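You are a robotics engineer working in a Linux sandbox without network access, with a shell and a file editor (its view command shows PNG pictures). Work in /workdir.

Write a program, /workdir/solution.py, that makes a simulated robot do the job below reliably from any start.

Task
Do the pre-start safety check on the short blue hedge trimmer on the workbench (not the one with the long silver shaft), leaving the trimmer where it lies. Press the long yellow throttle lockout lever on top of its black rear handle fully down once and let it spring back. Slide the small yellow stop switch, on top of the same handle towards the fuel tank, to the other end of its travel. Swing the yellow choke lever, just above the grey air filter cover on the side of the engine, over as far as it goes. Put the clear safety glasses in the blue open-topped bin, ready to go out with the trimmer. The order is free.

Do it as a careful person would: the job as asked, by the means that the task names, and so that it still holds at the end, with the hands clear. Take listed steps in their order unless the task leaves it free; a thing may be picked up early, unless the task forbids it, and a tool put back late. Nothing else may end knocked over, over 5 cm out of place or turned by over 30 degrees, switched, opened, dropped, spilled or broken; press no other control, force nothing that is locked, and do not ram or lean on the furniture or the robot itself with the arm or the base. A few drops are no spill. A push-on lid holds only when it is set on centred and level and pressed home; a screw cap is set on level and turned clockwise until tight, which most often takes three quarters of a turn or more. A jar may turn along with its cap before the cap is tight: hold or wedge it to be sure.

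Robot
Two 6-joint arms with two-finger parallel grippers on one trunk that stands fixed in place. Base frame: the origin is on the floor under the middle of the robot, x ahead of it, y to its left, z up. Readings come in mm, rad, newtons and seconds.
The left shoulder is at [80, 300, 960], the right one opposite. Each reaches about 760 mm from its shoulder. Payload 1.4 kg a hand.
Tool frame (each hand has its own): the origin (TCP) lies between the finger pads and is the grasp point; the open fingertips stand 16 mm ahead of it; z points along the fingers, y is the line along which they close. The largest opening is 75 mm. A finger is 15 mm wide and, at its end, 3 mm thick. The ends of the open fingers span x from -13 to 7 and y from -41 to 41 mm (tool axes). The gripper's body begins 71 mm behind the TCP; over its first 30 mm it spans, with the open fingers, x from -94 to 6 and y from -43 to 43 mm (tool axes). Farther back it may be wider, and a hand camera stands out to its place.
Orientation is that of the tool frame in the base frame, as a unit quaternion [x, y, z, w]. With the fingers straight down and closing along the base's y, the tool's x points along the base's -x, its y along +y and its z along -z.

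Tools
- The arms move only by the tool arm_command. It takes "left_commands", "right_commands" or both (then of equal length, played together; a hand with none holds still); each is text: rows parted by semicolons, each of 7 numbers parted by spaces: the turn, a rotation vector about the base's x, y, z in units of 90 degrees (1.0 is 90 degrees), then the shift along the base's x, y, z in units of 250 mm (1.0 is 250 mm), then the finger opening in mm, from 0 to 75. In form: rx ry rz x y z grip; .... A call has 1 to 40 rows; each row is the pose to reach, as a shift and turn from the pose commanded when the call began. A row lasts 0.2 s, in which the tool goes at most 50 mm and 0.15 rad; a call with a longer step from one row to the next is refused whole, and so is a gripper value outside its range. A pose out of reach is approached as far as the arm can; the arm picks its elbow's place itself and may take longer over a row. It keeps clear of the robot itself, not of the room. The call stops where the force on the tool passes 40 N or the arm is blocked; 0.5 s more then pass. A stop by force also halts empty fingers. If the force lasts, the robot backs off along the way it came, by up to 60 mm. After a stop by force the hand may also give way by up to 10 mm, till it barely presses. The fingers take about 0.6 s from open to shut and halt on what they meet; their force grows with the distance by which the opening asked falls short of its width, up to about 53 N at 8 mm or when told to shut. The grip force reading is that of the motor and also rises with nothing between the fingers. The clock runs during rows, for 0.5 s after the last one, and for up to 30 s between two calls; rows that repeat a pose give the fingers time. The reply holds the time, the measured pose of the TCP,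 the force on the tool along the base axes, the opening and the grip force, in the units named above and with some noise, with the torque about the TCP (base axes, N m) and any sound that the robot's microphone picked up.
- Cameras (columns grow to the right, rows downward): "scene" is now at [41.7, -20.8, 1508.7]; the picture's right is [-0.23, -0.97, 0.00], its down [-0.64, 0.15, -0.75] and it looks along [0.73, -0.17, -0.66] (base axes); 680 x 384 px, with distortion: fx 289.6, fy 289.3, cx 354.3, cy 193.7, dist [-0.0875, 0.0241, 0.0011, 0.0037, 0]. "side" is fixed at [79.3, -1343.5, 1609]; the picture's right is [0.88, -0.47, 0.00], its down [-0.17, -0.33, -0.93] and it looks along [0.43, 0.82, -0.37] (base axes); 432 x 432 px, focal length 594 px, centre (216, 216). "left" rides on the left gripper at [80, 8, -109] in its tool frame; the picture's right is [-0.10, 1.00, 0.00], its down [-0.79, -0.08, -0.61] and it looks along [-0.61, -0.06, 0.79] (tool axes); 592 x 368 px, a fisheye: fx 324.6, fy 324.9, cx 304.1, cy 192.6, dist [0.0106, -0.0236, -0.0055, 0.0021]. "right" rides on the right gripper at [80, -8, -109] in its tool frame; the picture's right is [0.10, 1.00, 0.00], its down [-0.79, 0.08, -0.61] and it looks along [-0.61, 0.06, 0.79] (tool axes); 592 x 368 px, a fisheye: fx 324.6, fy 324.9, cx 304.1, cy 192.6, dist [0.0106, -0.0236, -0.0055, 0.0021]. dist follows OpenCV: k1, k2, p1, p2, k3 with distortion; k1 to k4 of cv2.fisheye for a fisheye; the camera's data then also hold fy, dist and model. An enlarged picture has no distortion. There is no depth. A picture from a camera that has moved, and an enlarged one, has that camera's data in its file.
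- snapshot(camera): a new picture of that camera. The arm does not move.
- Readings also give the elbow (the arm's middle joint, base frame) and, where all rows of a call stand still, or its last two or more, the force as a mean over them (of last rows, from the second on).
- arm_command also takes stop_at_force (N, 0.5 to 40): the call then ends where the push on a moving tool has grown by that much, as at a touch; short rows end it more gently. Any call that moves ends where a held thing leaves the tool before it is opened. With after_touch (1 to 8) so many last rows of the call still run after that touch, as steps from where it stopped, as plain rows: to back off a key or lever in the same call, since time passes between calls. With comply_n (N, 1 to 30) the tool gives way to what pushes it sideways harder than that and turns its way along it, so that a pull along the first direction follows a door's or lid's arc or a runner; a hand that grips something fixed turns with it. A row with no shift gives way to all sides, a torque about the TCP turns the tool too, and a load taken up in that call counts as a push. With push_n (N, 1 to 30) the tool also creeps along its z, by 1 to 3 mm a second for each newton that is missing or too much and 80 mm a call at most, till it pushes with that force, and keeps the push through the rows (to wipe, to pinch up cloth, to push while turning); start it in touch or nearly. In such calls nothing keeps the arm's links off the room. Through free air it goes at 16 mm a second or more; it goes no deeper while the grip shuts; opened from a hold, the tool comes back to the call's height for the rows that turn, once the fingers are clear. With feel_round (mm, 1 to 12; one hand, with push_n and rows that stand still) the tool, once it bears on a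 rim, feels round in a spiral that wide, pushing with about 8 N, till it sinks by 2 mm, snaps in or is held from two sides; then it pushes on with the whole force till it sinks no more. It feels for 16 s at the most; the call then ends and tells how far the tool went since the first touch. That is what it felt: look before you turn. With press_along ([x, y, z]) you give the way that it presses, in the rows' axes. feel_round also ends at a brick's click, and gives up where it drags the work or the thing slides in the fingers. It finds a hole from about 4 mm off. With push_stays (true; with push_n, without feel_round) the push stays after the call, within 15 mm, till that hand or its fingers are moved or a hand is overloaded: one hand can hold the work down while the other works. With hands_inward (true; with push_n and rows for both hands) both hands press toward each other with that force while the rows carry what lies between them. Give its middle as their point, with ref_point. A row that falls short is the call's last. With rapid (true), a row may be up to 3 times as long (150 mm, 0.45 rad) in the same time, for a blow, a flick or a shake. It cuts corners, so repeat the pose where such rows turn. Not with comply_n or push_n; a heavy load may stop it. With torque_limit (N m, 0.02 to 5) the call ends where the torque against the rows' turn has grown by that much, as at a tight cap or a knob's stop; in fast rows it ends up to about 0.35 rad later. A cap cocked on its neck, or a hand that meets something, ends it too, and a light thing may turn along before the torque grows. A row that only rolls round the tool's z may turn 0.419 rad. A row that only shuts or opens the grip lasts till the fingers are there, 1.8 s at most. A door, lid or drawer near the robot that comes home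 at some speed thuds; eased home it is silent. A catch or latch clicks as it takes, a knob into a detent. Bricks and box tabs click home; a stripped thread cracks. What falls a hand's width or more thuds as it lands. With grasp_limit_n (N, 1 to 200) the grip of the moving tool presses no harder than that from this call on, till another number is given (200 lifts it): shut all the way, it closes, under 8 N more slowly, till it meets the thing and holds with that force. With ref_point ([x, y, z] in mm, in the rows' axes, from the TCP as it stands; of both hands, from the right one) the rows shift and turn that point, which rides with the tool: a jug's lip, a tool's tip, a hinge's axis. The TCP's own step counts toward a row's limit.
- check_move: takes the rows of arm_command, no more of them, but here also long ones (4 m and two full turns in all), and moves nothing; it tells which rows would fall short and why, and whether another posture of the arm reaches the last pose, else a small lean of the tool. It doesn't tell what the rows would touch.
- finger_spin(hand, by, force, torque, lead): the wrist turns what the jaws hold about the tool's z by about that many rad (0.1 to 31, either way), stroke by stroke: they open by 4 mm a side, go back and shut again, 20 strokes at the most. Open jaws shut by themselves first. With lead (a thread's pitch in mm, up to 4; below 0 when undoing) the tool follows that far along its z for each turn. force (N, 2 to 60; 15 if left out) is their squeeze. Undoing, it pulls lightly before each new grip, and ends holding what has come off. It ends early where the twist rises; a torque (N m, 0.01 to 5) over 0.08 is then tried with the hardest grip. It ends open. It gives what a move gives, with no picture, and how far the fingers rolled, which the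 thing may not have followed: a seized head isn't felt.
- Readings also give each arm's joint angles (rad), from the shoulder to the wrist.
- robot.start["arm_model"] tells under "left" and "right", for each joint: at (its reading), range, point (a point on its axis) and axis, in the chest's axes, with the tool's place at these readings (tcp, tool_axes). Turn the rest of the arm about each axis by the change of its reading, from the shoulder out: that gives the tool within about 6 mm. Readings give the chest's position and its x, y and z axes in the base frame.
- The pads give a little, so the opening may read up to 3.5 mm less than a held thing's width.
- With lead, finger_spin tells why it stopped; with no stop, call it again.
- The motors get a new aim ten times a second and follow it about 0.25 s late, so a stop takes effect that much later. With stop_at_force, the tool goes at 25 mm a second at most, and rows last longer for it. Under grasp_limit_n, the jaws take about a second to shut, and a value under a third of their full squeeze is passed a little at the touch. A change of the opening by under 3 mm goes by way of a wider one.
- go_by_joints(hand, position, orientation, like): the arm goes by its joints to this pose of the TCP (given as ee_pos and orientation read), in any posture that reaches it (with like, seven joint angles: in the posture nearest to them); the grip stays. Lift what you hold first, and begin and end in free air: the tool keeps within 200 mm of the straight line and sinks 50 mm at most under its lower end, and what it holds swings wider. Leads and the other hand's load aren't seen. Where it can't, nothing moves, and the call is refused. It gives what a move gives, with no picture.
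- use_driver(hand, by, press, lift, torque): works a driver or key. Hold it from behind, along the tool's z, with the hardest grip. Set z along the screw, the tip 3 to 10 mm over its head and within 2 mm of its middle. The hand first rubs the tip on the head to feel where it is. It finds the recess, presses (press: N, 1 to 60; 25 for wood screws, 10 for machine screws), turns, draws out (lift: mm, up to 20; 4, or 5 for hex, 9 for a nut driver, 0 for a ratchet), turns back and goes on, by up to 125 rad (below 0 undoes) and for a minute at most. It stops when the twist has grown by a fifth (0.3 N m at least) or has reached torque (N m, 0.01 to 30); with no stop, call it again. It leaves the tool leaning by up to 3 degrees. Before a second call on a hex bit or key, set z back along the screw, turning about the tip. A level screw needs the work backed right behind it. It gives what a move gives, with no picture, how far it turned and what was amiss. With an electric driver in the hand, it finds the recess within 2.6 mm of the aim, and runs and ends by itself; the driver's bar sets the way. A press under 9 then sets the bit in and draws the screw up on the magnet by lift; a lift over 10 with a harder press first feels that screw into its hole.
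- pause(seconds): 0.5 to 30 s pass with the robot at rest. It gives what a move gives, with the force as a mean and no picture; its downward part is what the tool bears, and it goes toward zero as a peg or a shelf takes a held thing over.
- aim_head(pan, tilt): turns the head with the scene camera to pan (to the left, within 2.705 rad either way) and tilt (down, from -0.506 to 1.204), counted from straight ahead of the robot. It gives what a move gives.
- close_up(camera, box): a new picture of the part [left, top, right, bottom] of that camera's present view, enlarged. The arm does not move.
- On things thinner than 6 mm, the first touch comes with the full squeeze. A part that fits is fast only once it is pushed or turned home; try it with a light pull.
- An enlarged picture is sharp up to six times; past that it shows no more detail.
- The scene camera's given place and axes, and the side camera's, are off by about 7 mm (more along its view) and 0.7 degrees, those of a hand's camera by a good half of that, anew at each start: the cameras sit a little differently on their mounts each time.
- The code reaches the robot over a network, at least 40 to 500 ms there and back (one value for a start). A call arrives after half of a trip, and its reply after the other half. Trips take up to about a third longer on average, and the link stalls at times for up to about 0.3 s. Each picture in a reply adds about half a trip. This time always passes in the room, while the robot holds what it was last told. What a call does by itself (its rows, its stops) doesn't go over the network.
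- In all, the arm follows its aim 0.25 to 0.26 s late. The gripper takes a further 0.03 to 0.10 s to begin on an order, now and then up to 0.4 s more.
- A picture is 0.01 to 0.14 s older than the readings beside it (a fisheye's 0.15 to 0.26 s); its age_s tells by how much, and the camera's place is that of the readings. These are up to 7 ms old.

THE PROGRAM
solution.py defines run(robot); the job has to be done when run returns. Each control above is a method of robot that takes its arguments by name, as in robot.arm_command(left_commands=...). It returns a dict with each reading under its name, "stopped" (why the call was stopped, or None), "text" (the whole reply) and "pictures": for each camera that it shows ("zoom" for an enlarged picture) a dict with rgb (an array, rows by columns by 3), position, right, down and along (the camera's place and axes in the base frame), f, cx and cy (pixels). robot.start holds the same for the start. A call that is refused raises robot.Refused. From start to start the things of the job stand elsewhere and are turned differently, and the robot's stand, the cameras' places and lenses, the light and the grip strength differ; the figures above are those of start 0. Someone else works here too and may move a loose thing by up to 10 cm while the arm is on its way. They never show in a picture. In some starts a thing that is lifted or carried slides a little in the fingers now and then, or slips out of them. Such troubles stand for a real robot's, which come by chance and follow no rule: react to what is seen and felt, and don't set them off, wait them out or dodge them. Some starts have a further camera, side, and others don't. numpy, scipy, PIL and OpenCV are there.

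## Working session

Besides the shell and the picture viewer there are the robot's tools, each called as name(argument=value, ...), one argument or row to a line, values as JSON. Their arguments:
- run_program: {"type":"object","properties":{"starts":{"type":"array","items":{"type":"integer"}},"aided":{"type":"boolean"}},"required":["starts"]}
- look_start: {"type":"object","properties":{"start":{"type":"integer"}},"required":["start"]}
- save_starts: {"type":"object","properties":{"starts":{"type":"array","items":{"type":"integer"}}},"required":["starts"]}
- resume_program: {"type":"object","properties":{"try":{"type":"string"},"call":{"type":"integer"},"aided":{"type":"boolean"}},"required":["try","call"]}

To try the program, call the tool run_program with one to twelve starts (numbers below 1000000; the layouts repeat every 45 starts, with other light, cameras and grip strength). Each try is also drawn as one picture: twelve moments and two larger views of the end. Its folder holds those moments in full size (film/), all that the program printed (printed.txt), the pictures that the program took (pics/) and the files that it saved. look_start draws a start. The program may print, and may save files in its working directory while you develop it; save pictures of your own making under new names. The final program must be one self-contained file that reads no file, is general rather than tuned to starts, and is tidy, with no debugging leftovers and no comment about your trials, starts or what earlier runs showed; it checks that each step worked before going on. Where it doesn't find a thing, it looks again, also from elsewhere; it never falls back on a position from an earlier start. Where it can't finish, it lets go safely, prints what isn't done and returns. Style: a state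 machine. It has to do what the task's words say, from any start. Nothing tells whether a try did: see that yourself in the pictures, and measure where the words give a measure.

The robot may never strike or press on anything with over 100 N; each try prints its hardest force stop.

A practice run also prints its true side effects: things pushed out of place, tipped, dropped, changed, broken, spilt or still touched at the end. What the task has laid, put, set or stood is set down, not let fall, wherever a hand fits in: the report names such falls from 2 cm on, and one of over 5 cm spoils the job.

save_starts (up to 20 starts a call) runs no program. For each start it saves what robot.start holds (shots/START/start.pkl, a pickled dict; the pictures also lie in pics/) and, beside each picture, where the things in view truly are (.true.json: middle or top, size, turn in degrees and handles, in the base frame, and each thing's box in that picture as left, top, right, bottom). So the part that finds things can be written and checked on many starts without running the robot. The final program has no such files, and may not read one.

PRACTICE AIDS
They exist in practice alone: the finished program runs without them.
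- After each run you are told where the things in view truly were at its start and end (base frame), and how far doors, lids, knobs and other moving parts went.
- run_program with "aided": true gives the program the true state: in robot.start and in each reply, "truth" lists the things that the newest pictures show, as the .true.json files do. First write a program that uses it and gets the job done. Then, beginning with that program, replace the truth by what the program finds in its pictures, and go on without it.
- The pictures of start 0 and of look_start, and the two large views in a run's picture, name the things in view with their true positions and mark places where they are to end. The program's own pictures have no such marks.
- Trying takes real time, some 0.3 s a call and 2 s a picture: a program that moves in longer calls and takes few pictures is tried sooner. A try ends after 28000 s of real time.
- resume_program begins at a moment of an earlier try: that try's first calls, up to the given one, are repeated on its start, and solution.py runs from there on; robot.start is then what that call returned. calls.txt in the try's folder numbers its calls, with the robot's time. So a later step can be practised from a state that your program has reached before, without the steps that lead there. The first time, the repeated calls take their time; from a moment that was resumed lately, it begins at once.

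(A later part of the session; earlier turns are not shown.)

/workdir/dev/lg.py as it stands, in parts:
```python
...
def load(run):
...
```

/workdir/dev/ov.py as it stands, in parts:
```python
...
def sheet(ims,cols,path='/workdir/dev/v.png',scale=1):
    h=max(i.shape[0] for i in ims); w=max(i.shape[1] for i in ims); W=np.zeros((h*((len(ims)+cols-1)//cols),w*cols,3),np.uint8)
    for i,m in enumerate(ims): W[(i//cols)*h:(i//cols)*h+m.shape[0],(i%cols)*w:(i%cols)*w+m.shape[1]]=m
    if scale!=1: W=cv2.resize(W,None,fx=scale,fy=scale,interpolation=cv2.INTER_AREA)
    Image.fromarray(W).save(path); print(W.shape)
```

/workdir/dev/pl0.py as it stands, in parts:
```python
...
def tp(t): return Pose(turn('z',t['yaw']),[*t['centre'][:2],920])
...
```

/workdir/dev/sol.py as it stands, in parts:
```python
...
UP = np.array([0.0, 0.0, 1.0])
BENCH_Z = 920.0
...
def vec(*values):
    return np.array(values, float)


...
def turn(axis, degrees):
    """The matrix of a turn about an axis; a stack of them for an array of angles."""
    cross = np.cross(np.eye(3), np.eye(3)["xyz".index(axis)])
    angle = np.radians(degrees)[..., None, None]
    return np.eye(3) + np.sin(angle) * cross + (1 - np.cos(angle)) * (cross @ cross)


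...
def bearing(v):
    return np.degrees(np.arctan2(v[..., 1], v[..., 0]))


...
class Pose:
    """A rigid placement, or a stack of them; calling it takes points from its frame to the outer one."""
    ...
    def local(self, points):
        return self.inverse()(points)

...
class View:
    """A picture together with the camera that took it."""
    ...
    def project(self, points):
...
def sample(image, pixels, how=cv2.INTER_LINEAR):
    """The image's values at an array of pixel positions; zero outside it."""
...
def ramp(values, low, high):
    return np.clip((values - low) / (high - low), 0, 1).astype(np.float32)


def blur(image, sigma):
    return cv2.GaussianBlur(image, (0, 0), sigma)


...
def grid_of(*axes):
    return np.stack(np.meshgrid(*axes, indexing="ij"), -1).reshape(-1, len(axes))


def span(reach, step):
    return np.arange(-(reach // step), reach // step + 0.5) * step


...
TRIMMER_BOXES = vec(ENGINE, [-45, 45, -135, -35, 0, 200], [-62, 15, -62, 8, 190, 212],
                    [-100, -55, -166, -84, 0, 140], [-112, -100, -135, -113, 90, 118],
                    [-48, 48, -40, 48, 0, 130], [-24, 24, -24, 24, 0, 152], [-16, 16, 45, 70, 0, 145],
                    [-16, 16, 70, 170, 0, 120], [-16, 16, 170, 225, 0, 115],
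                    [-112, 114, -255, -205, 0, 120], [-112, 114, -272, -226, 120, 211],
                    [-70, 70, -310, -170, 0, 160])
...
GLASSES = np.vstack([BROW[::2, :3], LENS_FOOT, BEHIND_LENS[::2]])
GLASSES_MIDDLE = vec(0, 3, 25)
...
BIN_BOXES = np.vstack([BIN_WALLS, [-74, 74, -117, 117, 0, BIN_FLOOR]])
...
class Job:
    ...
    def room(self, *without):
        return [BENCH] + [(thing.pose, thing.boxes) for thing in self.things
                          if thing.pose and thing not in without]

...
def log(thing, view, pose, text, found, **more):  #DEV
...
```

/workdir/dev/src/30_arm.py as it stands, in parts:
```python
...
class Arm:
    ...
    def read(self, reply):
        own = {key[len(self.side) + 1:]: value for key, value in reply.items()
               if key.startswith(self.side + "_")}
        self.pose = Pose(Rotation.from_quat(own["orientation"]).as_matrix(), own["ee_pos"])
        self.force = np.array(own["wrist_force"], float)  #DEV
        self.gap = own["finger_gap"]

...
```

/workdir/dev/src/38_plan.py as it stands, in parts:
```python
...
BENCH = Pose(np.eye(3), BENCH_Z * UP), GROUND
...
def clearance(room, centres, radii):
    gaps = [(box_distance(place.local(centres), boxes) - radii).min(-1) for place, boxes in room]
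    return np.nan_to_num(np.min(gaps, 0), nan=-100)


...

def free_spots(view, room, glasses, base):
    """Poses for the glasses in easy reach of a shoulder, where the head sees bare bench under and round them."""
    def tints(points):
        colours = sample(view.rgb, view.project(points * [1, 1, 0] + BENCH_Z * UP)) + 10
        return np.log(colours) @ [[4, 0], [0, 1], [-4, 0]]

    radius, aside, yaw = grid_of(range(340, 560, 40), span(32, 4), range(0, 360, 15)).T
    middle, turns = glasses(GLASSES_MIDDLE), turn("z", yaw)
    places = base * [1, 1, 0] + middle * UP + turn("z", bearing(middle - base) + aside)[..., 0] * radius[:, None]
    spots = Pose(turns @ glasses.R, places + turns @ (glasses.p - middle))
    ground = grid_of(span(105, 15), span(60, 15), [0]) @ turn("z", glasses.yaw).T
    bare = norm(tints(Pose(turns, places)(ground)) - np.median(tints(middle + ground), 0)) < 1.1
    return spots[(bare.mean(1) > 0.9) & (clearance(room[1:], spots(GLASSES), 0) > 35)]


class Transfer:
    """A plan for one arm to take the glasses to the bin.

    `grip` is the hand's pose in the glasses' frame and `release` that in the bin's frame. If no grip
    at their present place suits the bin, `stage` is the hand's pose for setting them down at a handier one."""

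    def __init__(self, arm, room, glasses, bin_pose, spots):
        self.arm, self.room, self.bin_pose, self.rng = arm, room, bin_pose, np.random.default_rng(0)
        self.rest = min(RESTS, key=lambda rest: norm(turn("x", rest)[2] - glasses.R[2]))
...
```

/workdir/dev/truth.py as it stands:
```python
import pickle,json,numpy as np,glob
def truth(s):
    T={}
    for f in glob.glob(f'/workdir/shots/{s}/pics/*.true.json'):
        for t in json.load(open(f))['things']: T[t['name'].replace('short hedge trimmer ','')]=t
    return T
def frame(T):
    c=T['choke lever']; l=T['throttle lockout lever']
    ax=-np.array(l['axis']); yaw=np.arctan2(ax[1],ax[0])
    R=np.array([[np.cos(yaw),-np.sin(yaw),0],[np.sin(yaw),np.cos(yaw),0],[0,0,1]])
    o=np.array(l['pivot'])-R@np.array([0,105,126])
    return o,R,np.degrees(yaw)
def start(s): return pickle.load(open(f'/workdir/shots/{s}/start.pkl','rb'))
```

View /workdir/dev/v.png

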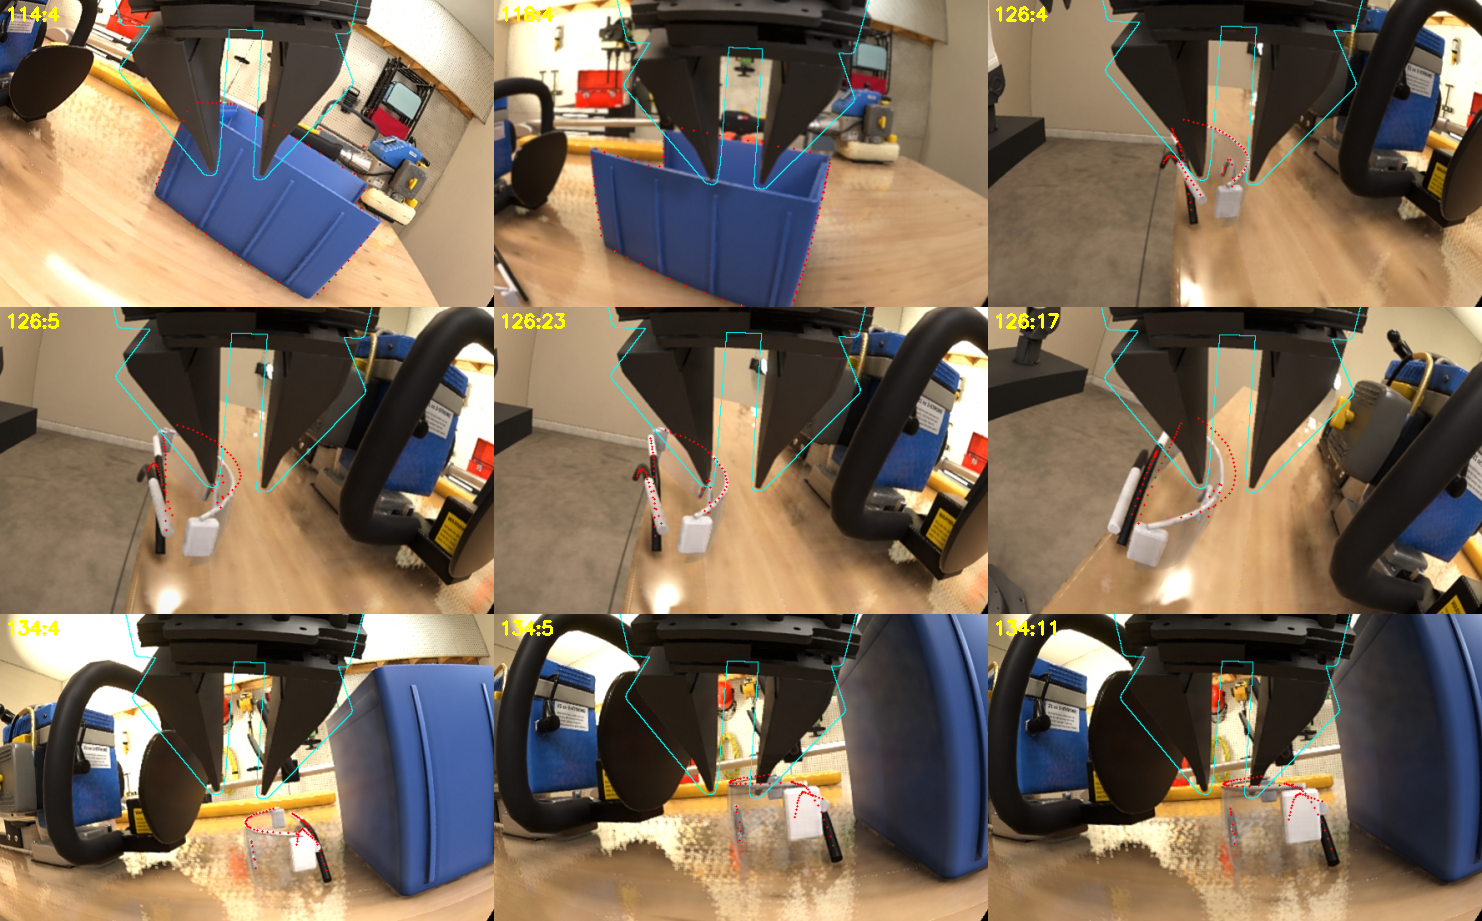

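```bash
cd /workdir/dev; ls ../runs/032_start126/ ../runs/032_start126/pics | head -30; cat > wd.py <<'EOF'
from ov import *
import truth as tr,sys
ims=[]
for s in map(int,sys.argv[1:]):
    v=View(tr.start(s)['pictures']['scene']); c=np.log(blur(v.rgb,1)+10); q=c[...,0]-c[...,2]
    ims+= [cv2.resize(im[150:,100:600],None,fx=.74,fy=.74) for im in (v.rgb.astype(np.uint8), cv2.applyColorMap((ramp(q,0,1)*255).astype(np.uint8),cv2.COLORMAP_JET)[...,::-1])]
sheet(ims,4)
EOF
python3 wd.py 36 44 0 1 2 3 4 5 6 7 8 9
```

```text
../runs/032_start126/:
calls.txt
film
film.png
log0.pkl
log1.pkl
log2.pkl
log3.pkl
notes.txt
pics
printed.txt
solution.py

../runs/032_start126/pics:
000_left.json
000_left.png
000_right.json
000_right.png
000_scene.json
000_scene.png
000_side.json
000_side.png
010_scene.json
010_scene.png
011_zoom.json
011_zoom.png
012_zoom.json
012_zoom.png
013_zoom.json
013_zoom.png
(1038, 1480, 3)
```

View /workdir/dev/v.png

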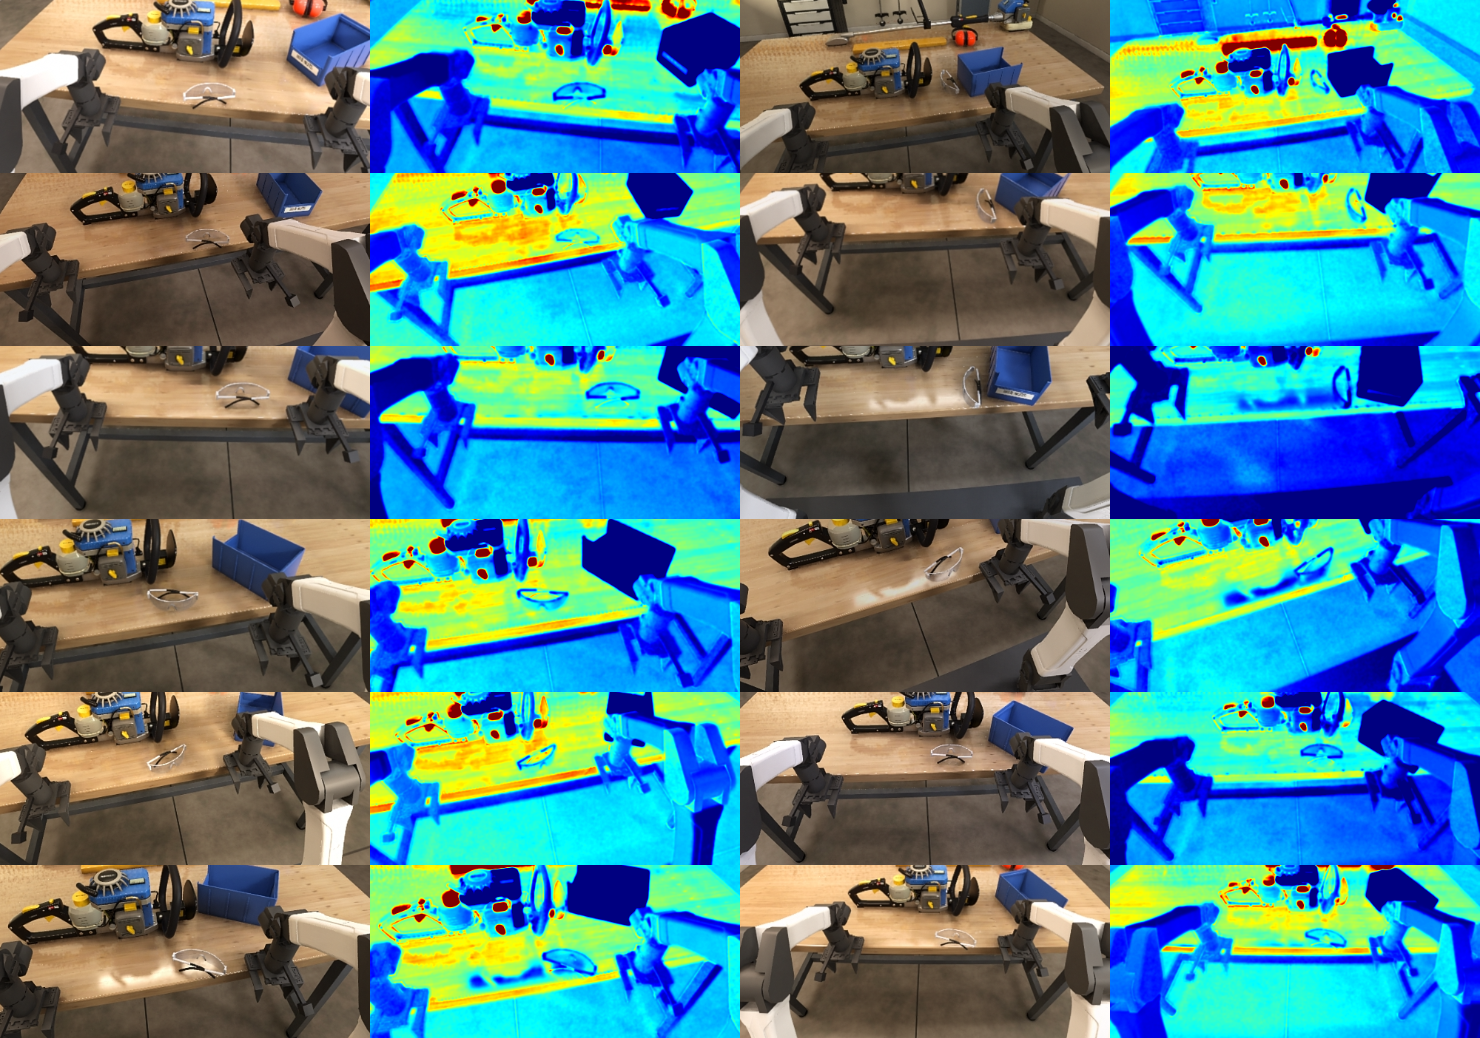

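```bash
cd /workdir/dev; python3 - <<'EOF'
p='src/38_plan.py'; s=open(p).read()
a=s.index('def free_spots'); b=s.index('class Transfer')
s=s[:a]+'''def bench_top(view, place):
    """A mask of the bright surface round the place, up to where the dark frame and the floor begin."""
    red, around = view.rgb[..., 0], view.project(place + grid_of(span(150, 15), span(150, 15), [0]))
    bright = (red > 0.72 * np.percentile(sample(red, around), 60)).astype(np.uint8)
    patches = cv2.connectedComponents(cv2.morphologyEx(bright, cv2.MORPH_OPEN, np.ones((3, 3))))[1].astype(np.float32)
    counts = np.bincount(sample(patches, around, cv2.INTER_NEAREST).astype(int), minlength=2)
    return cv2.morphologyEx((patches == 1 + counts[1:].argmax()).astype(np.float32), cv2.MORPH_CLOSE, np.ones((7, 7)))


def free_spots(view, room, glasses, base):
    """Poses for the glasses in easy reach of a shoulder, where the head sees bare bench under and round them."""
    radius, aside, yaw = grid_of(range(340, 600, 30), span(36, 4), range(0, 360, 15)).T
    middle, turns = glasses(GLASSES_MIDDLE) * [1, 1, 0] + BENCH_Z * UP, turn("z", yaw)
    places = vec(*base[:2], BENCH_Z) + turn("z", bearing(middle - base) + aside)[..., 0] * radius[:, None]
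    spots = Pose(turns @ glasses.R, places + turns @ (glasses.p - middle))
    ground = Pose(turns @ turn("z", glasses.yaw), places)(grid_of(span(105, 15), span(75, 15), [0]))
    bare = sample(bench_top(view, middle), view.project(ground)).mean(1) > 0.97
    return spots[bare & (clearance(room[1:], spots(GLASSES), 0) > 35)]


'''+s[b:]
open(p,'w').write(s)
EOF
./build.sh; cat > wd.py <<'EOF'
from ov import *
from pl0 import tp
import truth as tr,sys,glob,json
ims=[]
for r in sorted(glob.glob('/workdir/runs/03[012]_*')):
    s=int(r.split('start')[1]); T=tr.truth(s%45); o,R,yaw=tr.frame(T); P=Pose(R,o); G=tp(T['safety glasses']); B=tp(T['parts bin'])
    f=sorted(glob.glob(r+'/pics/*_scene.png'))[2 if '032' in r else 1]; j=json.load(open(f[:-3]+'json')); j['rgb']=np.array(Image.open(f).convert('RGB')); v=View(j)
    S=free_spots(v,[BENCH,(P,TRIMMER_BOXES),(B,BIN_BOXES)],G,vec(60,-300,960)); m=bench_top(v,G.p)
    print(s,len(S.p),*( [round(P.local(S(GLASSES_MIDDLE))[:,0].min()),round(P.local(S(GLASSES).reshape(-1,3))[:,0].min())] if len(S.p) else []),end=' | ')
    im=v.rgb.copy(); im[m==0]*=.4
    for p in v.project(S(GLASSES_MIDDLE)*[1,1,0]+920*UP): cv2.circle(im,tuple(p.astype(int).tolist()),2,(255,0,0),-1)
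    ims.append(cv2.resize(im[40:330,90:620].astype(np.uint8),None,fx=.55,fy=.55,interpolation=cv2.INTER_AREA))
sheet(ims,5)
EOF
python3 wd.py
```

```text
46 4 -164 -227 | 48 0 | 49 16 -176 -219 | 51 49 -128 -193 | 53 21 -162 -192 | 54 4 -113 -153 | 55 50 -155 -201 | 56 6 -159 -195 | 57 2 -167 -200 | 58 1 -159 -188 | 59 19 -150 -178 | 61 11 -141 -184 | 62 7 -146 -189 | 64 54 -151 -192 | 65 24 -136 -184 | 66 26 -161 -201 | 67 13 -153 -188 | 70 5 -121 -150 | 71 4 -133 -171 | 72 9 -163 -198 | 113 76 -168 -221 | 114 112 -151 -212 | 118 20 -141 -188 | 121 0 | 126 8 -143 -184 | 134 7 -169 -227 | (960, 1460, 3)
```

View /workdir/dev/v.png

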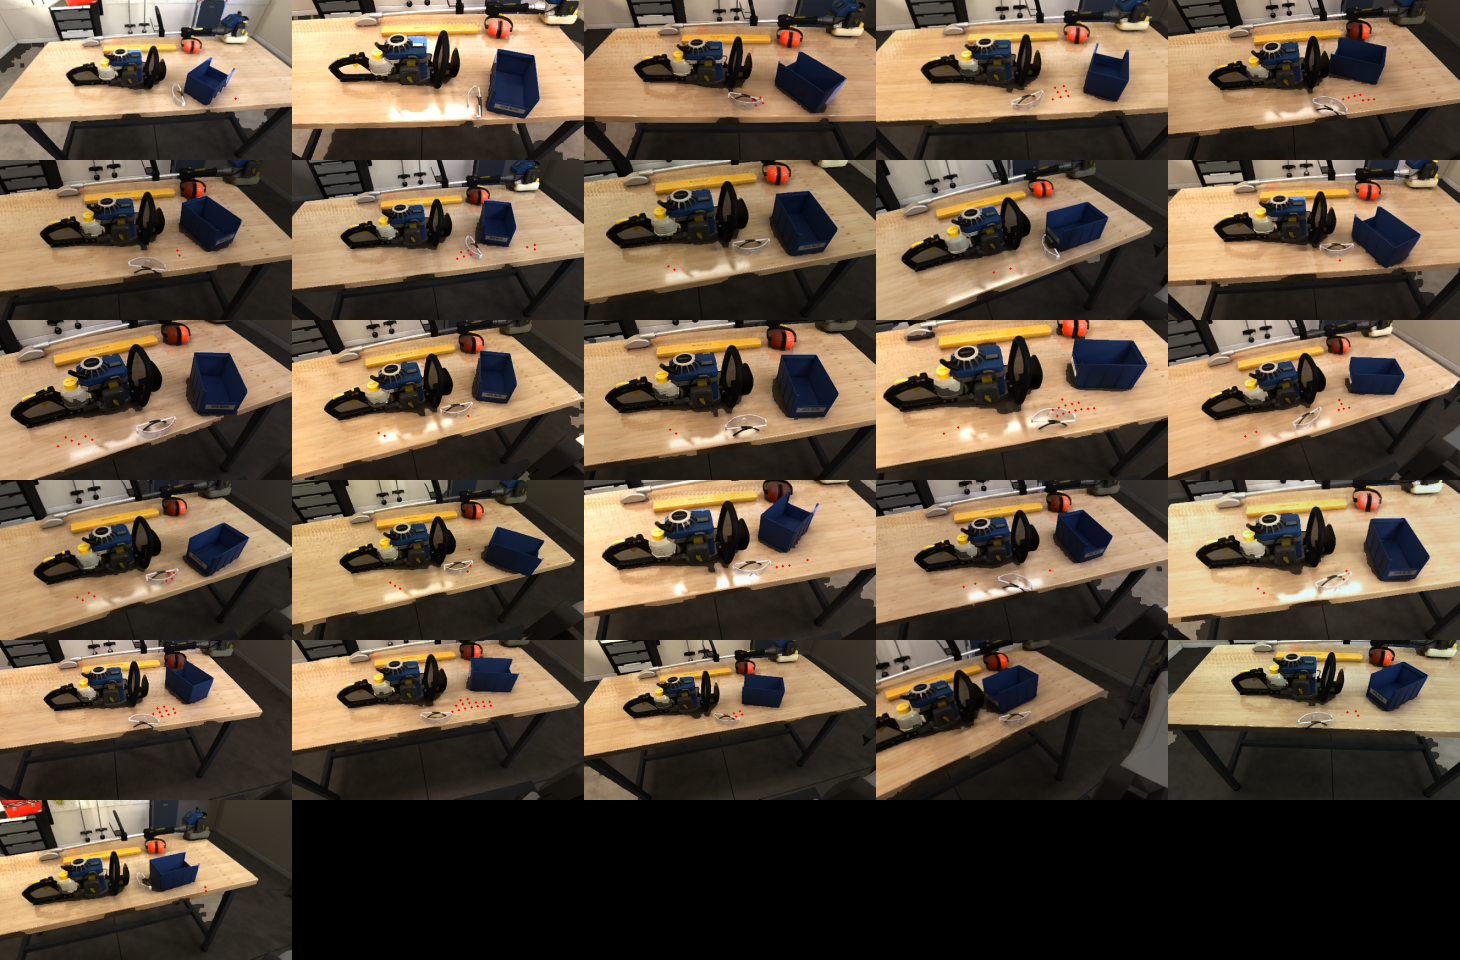

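```bash
cd /workdir/dev; wc -l src/*; cat build.sh; cat src/50_job.py
```

```text
  251 src/10_geom.py
  130 src/15_fit.py
   95 src/20_trimmer.py
  119 src/25_things.py
  265 src/30_arm.py
  205 src/35_find.py
  173 src/38_plan.py
   38 src/39_controls.py
  415 src/50_job.py
   23 src/90_dev.py
 1714 total
#!/bin/bash
# usage: build.sh [experiment.py]  (keeps #DEV lines)   |   build.sh final
cd /workdir/dev
if [ "$1" = final ]; then cat src/*.py | grep -v '#DEV' > ../solution.py
else cat src/*.py $1 > ../solution.py; fi
cat src/*.py > sol.py
python3 -m py_compile ../solution.py


# ---------------------------------------------------------------- the job

class Job:
    """A state machine: each state is a method that returns the next one, or None at the end."""

    TASKS = {"glasses": "putting the safety glasses in the bin", "lever": "pressing the throttle lockout lever",
             "switch": "sliding the stop switch", "choke": "swinging the choke lever"}
    TRIES = 6        # for each task
    PATIENCE = 16    # troubles in all

    def __init__(self, robot):
        self.robot = robot
        self.arms = [Arm(robot, side) for side in ("left", "right")]
        self.head = Head(robot)
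        self.things = self.trimmer, self.bin, self.glasses = Trimmer(), Bin(), Glasses()
        self.done = dict.fromkeys(self.TASKS, False)
        self.tries, self.troubles = collections.Counter(), 0
        self.sighted = {}       # where each thing was found
        self.arm = None         # the arm at work
        self.plan = None        # how it is to take the glasses to the bin
        self.taken_at = None    # where it picked them up, while it holds them

    # ---- states

    def stow(self):
        """Brings the hands up from in front of the bench."""
        self.trimmer.pose = self.trimmer.guess(self.head.view)
        for arm in self.arms:
            x, y, z = arm.pose.p
            arm.move(Pose(arm.pose.R, [x - 15, y, max(z, BENCH_Z + 90)]))
            arm.play(arm.path((arm.posture_at(arm.pose)[0], *FOLDED)))
        return self.survey

    def survey(self):
        """Rests the arms, finds the trimmer and reads how its switch and choke stand."""
        for arm in self.arms:
            self.clear_view(arm)
        self.arm = None
        self.head.face(self.work_area().mean(0))
        if not self.find(self.trimmer, self.wide_views()):
            raise Trouble("the trimmer could not be found")
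        self.done.update({name: self.trimmer.states[name] > 0.91 for name in ("switch", "choke")})
        return self.next_task

    def next_task(self):
        states = {"glasses": self.find_glasses, "lever": self.press_lever,
                  "switch": self.slide_switch, "choke": self.swing_choke}
        for task, state in states.items():
            if not self.done[task] and self.tries[task] < self.TRIES:
                self.tries[task] += 1
                note("TASK", task, self.tries[task])  #DEV
                return state
        return self.finish

    def find_glasses(self):
        self.glasses.pose = None
        if not self.find(self.bin, self.wide_views()):
            raise Trouble("the bin could not be found")
        if self.find(self.glasses, self.close_views()) and not self.bin.holds(self.glasses.pose(GLASSES_MIDDLE)):
            return self.plan_glasses
        return self.inspect_bin

    def plan_glasses(self):
        """Plans the glasses' way and has the empty hand make sure where the bin stands."""
        arm, room, glasses = self.arm_near(self.bin), self.room(self.glasses), self.glasses.pose
        spots = free_spots(self.head.face(glasses.p), room, glasses, arm.base)
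        self.plan = Transfer(self.take_up(arm), room, glasses, self.bin.pose, spots)
        if not self.plan.stage:
            hover = arm.posture_at(self.plan.over_bin(160))
            self.view_bin(lambda pose: norm(arm.posture_at(pose) - hover), self.plan.open_gap)
            self.aim_release(0.7)
        return self.pick_glasses

    def pick_glasses(self):
        arm, glasses, plan = self.arm, self.glasses, self.plan
        planned = glasses.pose @ plan.grip
        self.travel(arm, arm.posture_at(planned.backed(STAND_OFF)), plan.open_gap)
        self.look(glasses, plan.grip.p, 24)
        self.bring(glasses, plan.grip.backed(32), vec(5, 3, 3), frame=turn("x", plan.rest))
        self.bring(glasses, plan.grip, vec(6, 4.5, 3.5), step=10, frame=turn("x", plan.rest))
        arm.set_fingers(0, 15)
        note("gap", arm.gap)  #DEV
        if arm.gap < EMPTY_GAP:
            raise Trouble("the fingers missed the glasses")
        arm.trail, self.taken_at = [], arm.pose
        arm.move(arm.raised(arm.pose, 55), step=15)
        self.check_load(arm.look())
        if not plan.stage:
            return self.place_glasses
        self.set_down(plan.stage.shifted(self.taken_at.p - planned.p))
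        return self.survey

    def place_glasses(self):
        arm, plan = self.arm, self.plan
        self.travel(arm, arm.posture_at(plan.over_bin(150)))
        for above, height in itertools.pairwise((150, 150, 95, 45)):
            arm.move(plan.over_bin(above), plan.over_bin(height), step=15)
            arm.mark()
            view = arm.look()
            self.check_load(view)
            if self.bin.track(view, 20) or height == 150 and self.bin.track(view, 110):
                self.aim_release(0.3)
        self.let_go(plan.over_bin(45), plan.over_bin(-5))
        return self.inspect_bin

    def inspect_bin(self):
        self.take_up(self.arm_near(self.bin))
        view = self.view_bin(lambda pose: -self.bin.floor_seen(pose(HAND_CAMERA)), 75)
        self.done["glasses"] = self.bin.shows_contents(view)
        note(GLASSES_TRUE())  #DEV
        if not self.done["glasses"]:
            raise Trouble("the glasses are not seen in the bin")
        return self.next_task

    def press_lever(self):
        arm, trimmer = self.approach("lever", LEVER_GAP), self.trimmer
        for force in (12, 25):
            arm.set_fingers(0, force)
            self.done["lever"] = abs(arm.gap - HANDLE_GAP) < 4 and not trimmer.lever_is_up(arm.look())
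            note("gap", arm.gap, self.done["lever"], TRUE())  #DEV
            if self.done["lever"]:
                break
        arm.set_fingers(LEVER_GAP)
        arm.retrace()
        if not self.done["lever"]:
            raise Trouble("the lockout lever did not go all the way down")
        if not trimmer.lever_is_up(self.look(trimmer, PARTS["lever"][0].mean(0), 8)):
            raise Trouble("the lockout lever was not seen to spring back")
        return self.next_task

    def slide_switch(self):
        arm, trimmer = self.approach("switch", SWITCH_GAP), self.trimmer
        arm.set_fingers(0, 10)
        note("gap", arm.gap)  #DEV
        arm.set_fingers(SWITCH_GAP - 6)
        arm.retrace()
        view = self.look(trimmer, PARTS["switch"][0].mean(0), 8, unsure=["switch"])
        trimmer.states["switch"] = trimmer.state_of(view, "switch")
        self.done["switch"] = trimmer.states["switch"] > 0.8
        if not self.done["switch"]:
            raise Trouble("the stop switch did not go all the way")
        return self.next_task

    def swing_choke(self):
        """Leans the finger on the lever's end and draws it outwards at an even height; the survey checks it."""
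        arm, frame = self.approach("choke", CHOKE_GAP), self.trimmer.pose
        del arm.trail[1:]    # straight out afterwards, so as not to brush the lever back
        hooked = arm.pose.turned(rotation(np.radians(8) * frame.R[:, 0]), arm.pose(RIGHT_TIP))
        arm.move(hooked.shifted((30 - 12 * self.trimmer.states["choke"]) * frame.R[:, 1]), step=6)
        for x in range(-68, -97, -3):
            tip = frame.local(arm.pose(RIGHT_TIP))
            note("  push", tip.round(), arm.force.round())  #DEV
            push = np.clip([x - tip[0], 2, CHOKE_HEIGHT - tip[2]], [-5, 0, -3], [0, 2, 1])
            arm.move(arm.pose.shifted(frame.R @ push))
        arm.move(arm.pose.shifted(-15 * frame.R[:, 0]), step=8)
        arm.retrace()
        return self.survey

    def recover(self):
        """Lets go safely and backs away."""
        if self.arm:
            if self.arm.gap < EMPTY_GAP:
                self.taken_at = None
            if not self.taken_at and self.arm.grip == 0:
                self.arm.set_fingers(min(75, self.arm.gap + 18))
            self.arm.retrace()
            if self.taken_at:
                self.set_down(self.taken_at)
        return self.survey if self.troubles < self.PATIENCE else self.finish

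    def finish(self):
        if self.arm:
            self.travel(self.arm, self.arm.rests[0])
        return None

    def state_after(self, trouble):
        print(f"Trouble: {trouble}.")
        note("TROUBLE", trouble)  #DEV
        self.troubles += 1
        return self.recover if self.troubles < self.PATIENCE + 3 else None

    def report(self):
        undone = [words for task, words in self.TASKS.items() if not self.done[task]]
        print(f"Not done: {'; '.join(undone)}." if undone else "The whole job is done.")

    # ---- looking round

    def find(self, thing, views):
        if any(thing.search(view, self.head) for view in views):
            self.sighted[thing] = thing.pose
            return True
        return False

    def work_area(self):
        """Points round the trimmer and what lies near it, which the head should be able to see."""
        return self.trimmer.pose(grid_of([-200, 0], np.linspace(-650, 200, 8), [40]))

    def wide_views(self):
        yield self.head.view
        for heading in (0, -45, 45, -80, 80):
            yield self.head.face(turn("z", heading) @ [650, 0, BENCH_Z])

    def close_views(self):
        """Enlarged views of the bench, starting from between the trimmer and the bin."""
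        middle = (self.trimmer.pose.p + self.bin.pose.p) / 2 - 120 * self.trimmer.pose.R[:, 0]
        for offset in sorted(grid_of([0, 250], span(700, 350), [0]), key=norm):
            yield self.head.zoom(middle + self.trimmer.pose.R @ offset, 620)

    def viewpoints(self, point, rises, distances, turns=(0,), rolls=(0,)):
        """Poses in free air and easy reach from which the hand's camera shows the point beyond the fingertips."""
        arm, (rise, distance, aside, roll) = self.arm, grid_of(rises, distances, turns, rolls).T
        sight = tool_axes(bearing(point - arm.base) + aside, rise, roll)
        axes = sight @ turn("y", 20)
        poses = Pose(axes, point - distance[:, None] * sight[:, :, 2] - axes @ HAND_CAMERA)
        poses = poses[(arm.ease(poses) > 8) & (self.leeways(arm, poses).min(0) > 45)]
        if not len(poses.p):
            raise Trouble("there is no place for the hand to look from")
        return poses

    # ---- moving about

    def room(self, *without):
        return [BENCH] + [(thing.pose, thing.boxes) for thing in self.things
                          if thing.pose and thing not in without]

    def leeways(self, arm, poses):
        """How near the arm and its load come to each thing (rows) at each of the poses (columns)."""
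        laden = arm is self.arm and self.taken_at
        centres, radii = arm.spheres(poses, 0 if laden else max(arm.gap, 40))
        if laden:
            centres, radii = np.hstack([centres, poses(self.plan.load(GLASSES))]), np.r_[radii, np.full(len(GLASSES), 2)]
        room = self.room(self.bin, self.glasses if laden else None)
        room += [(self.bin.pose, BIN_BLOCK)] if self.bin.pose else []
        return np.array([clearance([item], centres, radii) for item in room])

    def travel(self, arm, posture, grip=None):
        """To the posture, by that one of several ways which best keeps clear of things."""
        ends = np.array([arm.posture_at(arm.pose), posture], float)
        if not np.isfinite(ends).all():
            raise Trouble(f"the place is out of the {arm.side} arm's reach")
        ways = [[*(ends - np.outer(lifts, np.eye(6)[1])), posture] for lifts in grid_of(*[[0, 8, 16, 28]] * 2)]
        if not self.taken_at:
            ways += [[(ends[1, 0], *FOLDED), posture], [*[(swing, *FOLDED) for swing in ends[:, 0]], posture]]

        def cost(path):
            return (np.maximum(60 - self.leeways(arm, path), 0) ** 2).sum() + 60 * len(path.p)

        best = min((arm.path(*way) for way in ways), key=cost)
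        note("  travel", arm.side, len(best.p), self.leeways(arm, best).min(1).round())  #DEV
        arm.play(best, grip)

    def clear_view(self, arm):
        """Rests the arm where it hides least of the work from the head."""
        sights = np.linspace(self.head.view.eye, self.work_area(), 25)

        def hiding(posture):
            pose, joints = arm.forward(vec(*posture))
            links = np.vstack([np.linspace(arm.base, joints[0], 4), arm.spheres(pose, 0)[0][::3]])
            return self.leeways(arm, pose).min() < 50, (norm(sights[:, :, None] - links).min((0, 2)) < 90).sum()

        self.rest(arm, min(arm.rests, key=hiding))

    def rest(self, arm, posture):
        if np.abs(arm.posture_at(arm.pose) - posture).max() > 5:
            self.travel(arm, posture)

    def arm_near(self, thing):
        return min(self.arms, key=lambda arm: norm(thing.pose.p - arm.base))

    def take_up(self, arm):
        """Makes this the arm at work and folds the other one aside."""
        if arm is not self.arm:
            other, = set(self.arms) - {arm}
            self.rest(other, other.rests[0])
            self.arm = arm
            ARM[0] = arm  #DEV
        if arm.camera_shift is None:
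            self.calibrate(arm)
        return arm

    def calibrate(self, arm):
        """Holds the open hand up against the ceiling to find where its camera sits."""
        for swing in (0, 25, -25):
            self.travel(arm, (self.trimmer.pose.yaw + swing, *RAISED), 75)
            picture = self.robot.close_up(camera=arm.side, box=[174, 20, 434, 280])["pictures"]["zoom"]
            shift = camera_shift(View(picture), arm.pose, arm.gap)
            note("shift", arm.side, shift if shift is None else shift.round(1))  #DEV
            if shift is not None and norm(shift) < 20:
                arm.camera_shift = shift
                return
        raise Trouble(f"the {arm.side} camera does not show the fingertips")

    # ---- working by the hand's camera

    def look(self, thing, target, reach=0, **options):
        view = self.arm.look()
        if not thing.track(view, target, reach, **options):
            raise Trouble(f"the {thing.name} could not be recognised from the hand")
        return view

    def bring(self, thing, goal, tolerance, step=15, frame=np.eye(3)):
        """Brings the hand to a pose in the thing's frame, correcting by sight; `frame` turns that to the tolerance's."""
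        arm, strain = self.arm, np.zeros(3)

        def error(pose):
            return frame @ (goal(TIP) - thing.pose.local(pose(TIP)))

        arm.mark()
        for attempt in range(15):
            before = norm(error(arm.pose))
            pose = arm.pointing_at(thing.pose(goal(TIP)))
            if attempt == 0 or (np.abs(error(pose)) > 0.8 * tolerance).any():
                pose = thing.pose @ goal
            arm.move(pose, step=step)
            strain = strain + error(arm.pose) if norm(error(arm.pose)) > 0.7 * before else np.zeros(3)
            if attempt > 2: note("   err", error(arm.pose).round(1))  #DEV
            if norm(strain) > 14:
                break
            if attempt % 3 == 2 or (np.abs(error(arm.pose)) < 0.8 * tolerance).all():
                self.look(thing, goal(TIP))
                if (np.abs(error(arm.pose)) < tolerance).all():
                    return
        raise Trouble(f"the hand could not be lined up with the {thing.name}")

    def approach(self, control, grip):
        """Takes the arm that reaches the control best along its route; returns that arm."""
        trimmer, (route_of, skews) = self.trimmer, ROUTES[control]

        def comfort(option):
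            arm, skew = option
            ease = min(arm.ease(self.sighted[trimmer] @ pose) for pose, _ in route_of(skew))
            return min(ease, 12) - abs(skew) / 3 + (arm is self.arm)

        arm, skew = max(itertools.product(self.arms, skews), key=comfort)
        note(control, arm.side, skew, round(comfort((arm, skew))))  #DEV
        route = route_of(skew)
        target = route[-1][0](TIP)
        if norm(self.take_up(arm).pose.p - trimmer.pose(target)) > 160:
            trimmer.pose, middle = self.sighted[trimmer], target * [1, 0.75, 0.85]
            poses = self.viewpoints(trimmer.pose(middle), (20, 10, 30), (330, 380, 290, 450))
            self.travel(arm, arm.posture_at(poses[0]), grip)
            self.look(trimmer, middle, 45)
        self.travel(arm, arm.posture_at(trimmer.pose @ route[0][0]), grip)
        self.look(trimmer, target, 15)
        for pose, tolerance in route[1:]:
            self.bring(trimmer, pose, tolerance, step=max(6, min(15, norm(trimmer.pose(pose.p) - arm.pose.p) / 3)))
        return arm

    # ---- handling the glasses

    def view_bin(self, cost, grip):
        """A picture in which the hand has recognised the bin, from a viewpoint of low cost."""
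        arm, middle = self.arm, self.bin.pose([0, 0, 45])
        poses = self.viewpoints(middle, range(20, 90, 8), (280, 320, 360, 410), span(45, 15), span(90, 30))
        for pose in sorted(poses, key=cost)[:60:20]:
            self.travel(arm, arm.posture_at(pose), grip)
            view = arm.look()
            if self.bin.track(view, 110):
                return view
        raise Trouble("the bin could not be recognised from the hand")

    def aim_release(self, freedom):
        """Adapts the plan to the bin as just seen. That looks tilted by as much as the hand is; the way to it is not."""
        seen, upright = self.bin.pose @ self.plan.release, turn("z", self.sighted[self.bin].yaw) @ self.bin.pose.R.T
        self.bin.pose = self.bin.pose.shifted(seen.turned(upright, self.arm.pose.p).p - seen.p)
        room = [(self.bin.pose, np.vstack([BIN_BOXES, GROUND])), (self.trimmer.pose, TRIMMER_BOXES)]
        self.plan.adapt(room, self.bin.pose, freedom)

    def check_load(self, view):
        """Makes sure that the glasses are still held, and sees how they sit in the fingers."""
        arm, glasses = self.arm, self.glasses
        note("  load", arm.gap, GLASSES_TRUE())  #DEV
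        if arm.gap < EMPTY_GAP:
            raise Trouble("the glasses slipped out of the fingers")
        glasses.pose = arm.pose @ self.plan.load
        if behind_boxes(self.bin.pose.local(view.eye), self.bin.pose.local(glasses.pose(GLASSES)), BIN_BOXES).mean() < 0.1:
            glasses.track_held(view, arm.pose)
            self.plan.load = arm.pose.inverse() @ glasses.pose

    def let_go(self, above, pose):
        """Sets the glasses down at the pose, and feels just over them that they do not hang on a finger."""
        arm, gap = self.arm, self.plan.release_gap
        arm.move(above, step=15)
        for back, up in ((0, 48), (48, 0), (55, 25), (0, 0)):
            arm.steer(pose, step=8)
            note("release", (pose.p - arm.pose.p).round(1), arm.gap, arm.force); arm.look(); note(GLASSES_TRUE())  #DEV
            arm.set_fingers(gap)
            if back or up:
                arm.steer(arm.raised(arm.pose.backed(back), up), step=10)
                arm.set_fingers(0, 15)
                note("gap", arm.gap)  #DEV
                if arm.gap < EMPTY_GAP:
                    break
        self.taken_at, self.glasses.pose = None, None
        arm.retrace()

    def set_down(self, pose):
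        """Sets the glasses down on the bench, with the hand at this pose."""
        arm = self.arm
        self.travel(arm, arm.posture_at(arm.raised(pose, 80)))
        arm.mark()
        self.let_go(arm.raised(pose, 45), arm.raised(pose, -4))


def run(robot):
    job = Job(robot)
    state = job.stow
    while state:
        try:
            state = state()
        except (Trouble, robot.Refused) as trouble:
            state = job.state_after(trouble)
    job.report()
```

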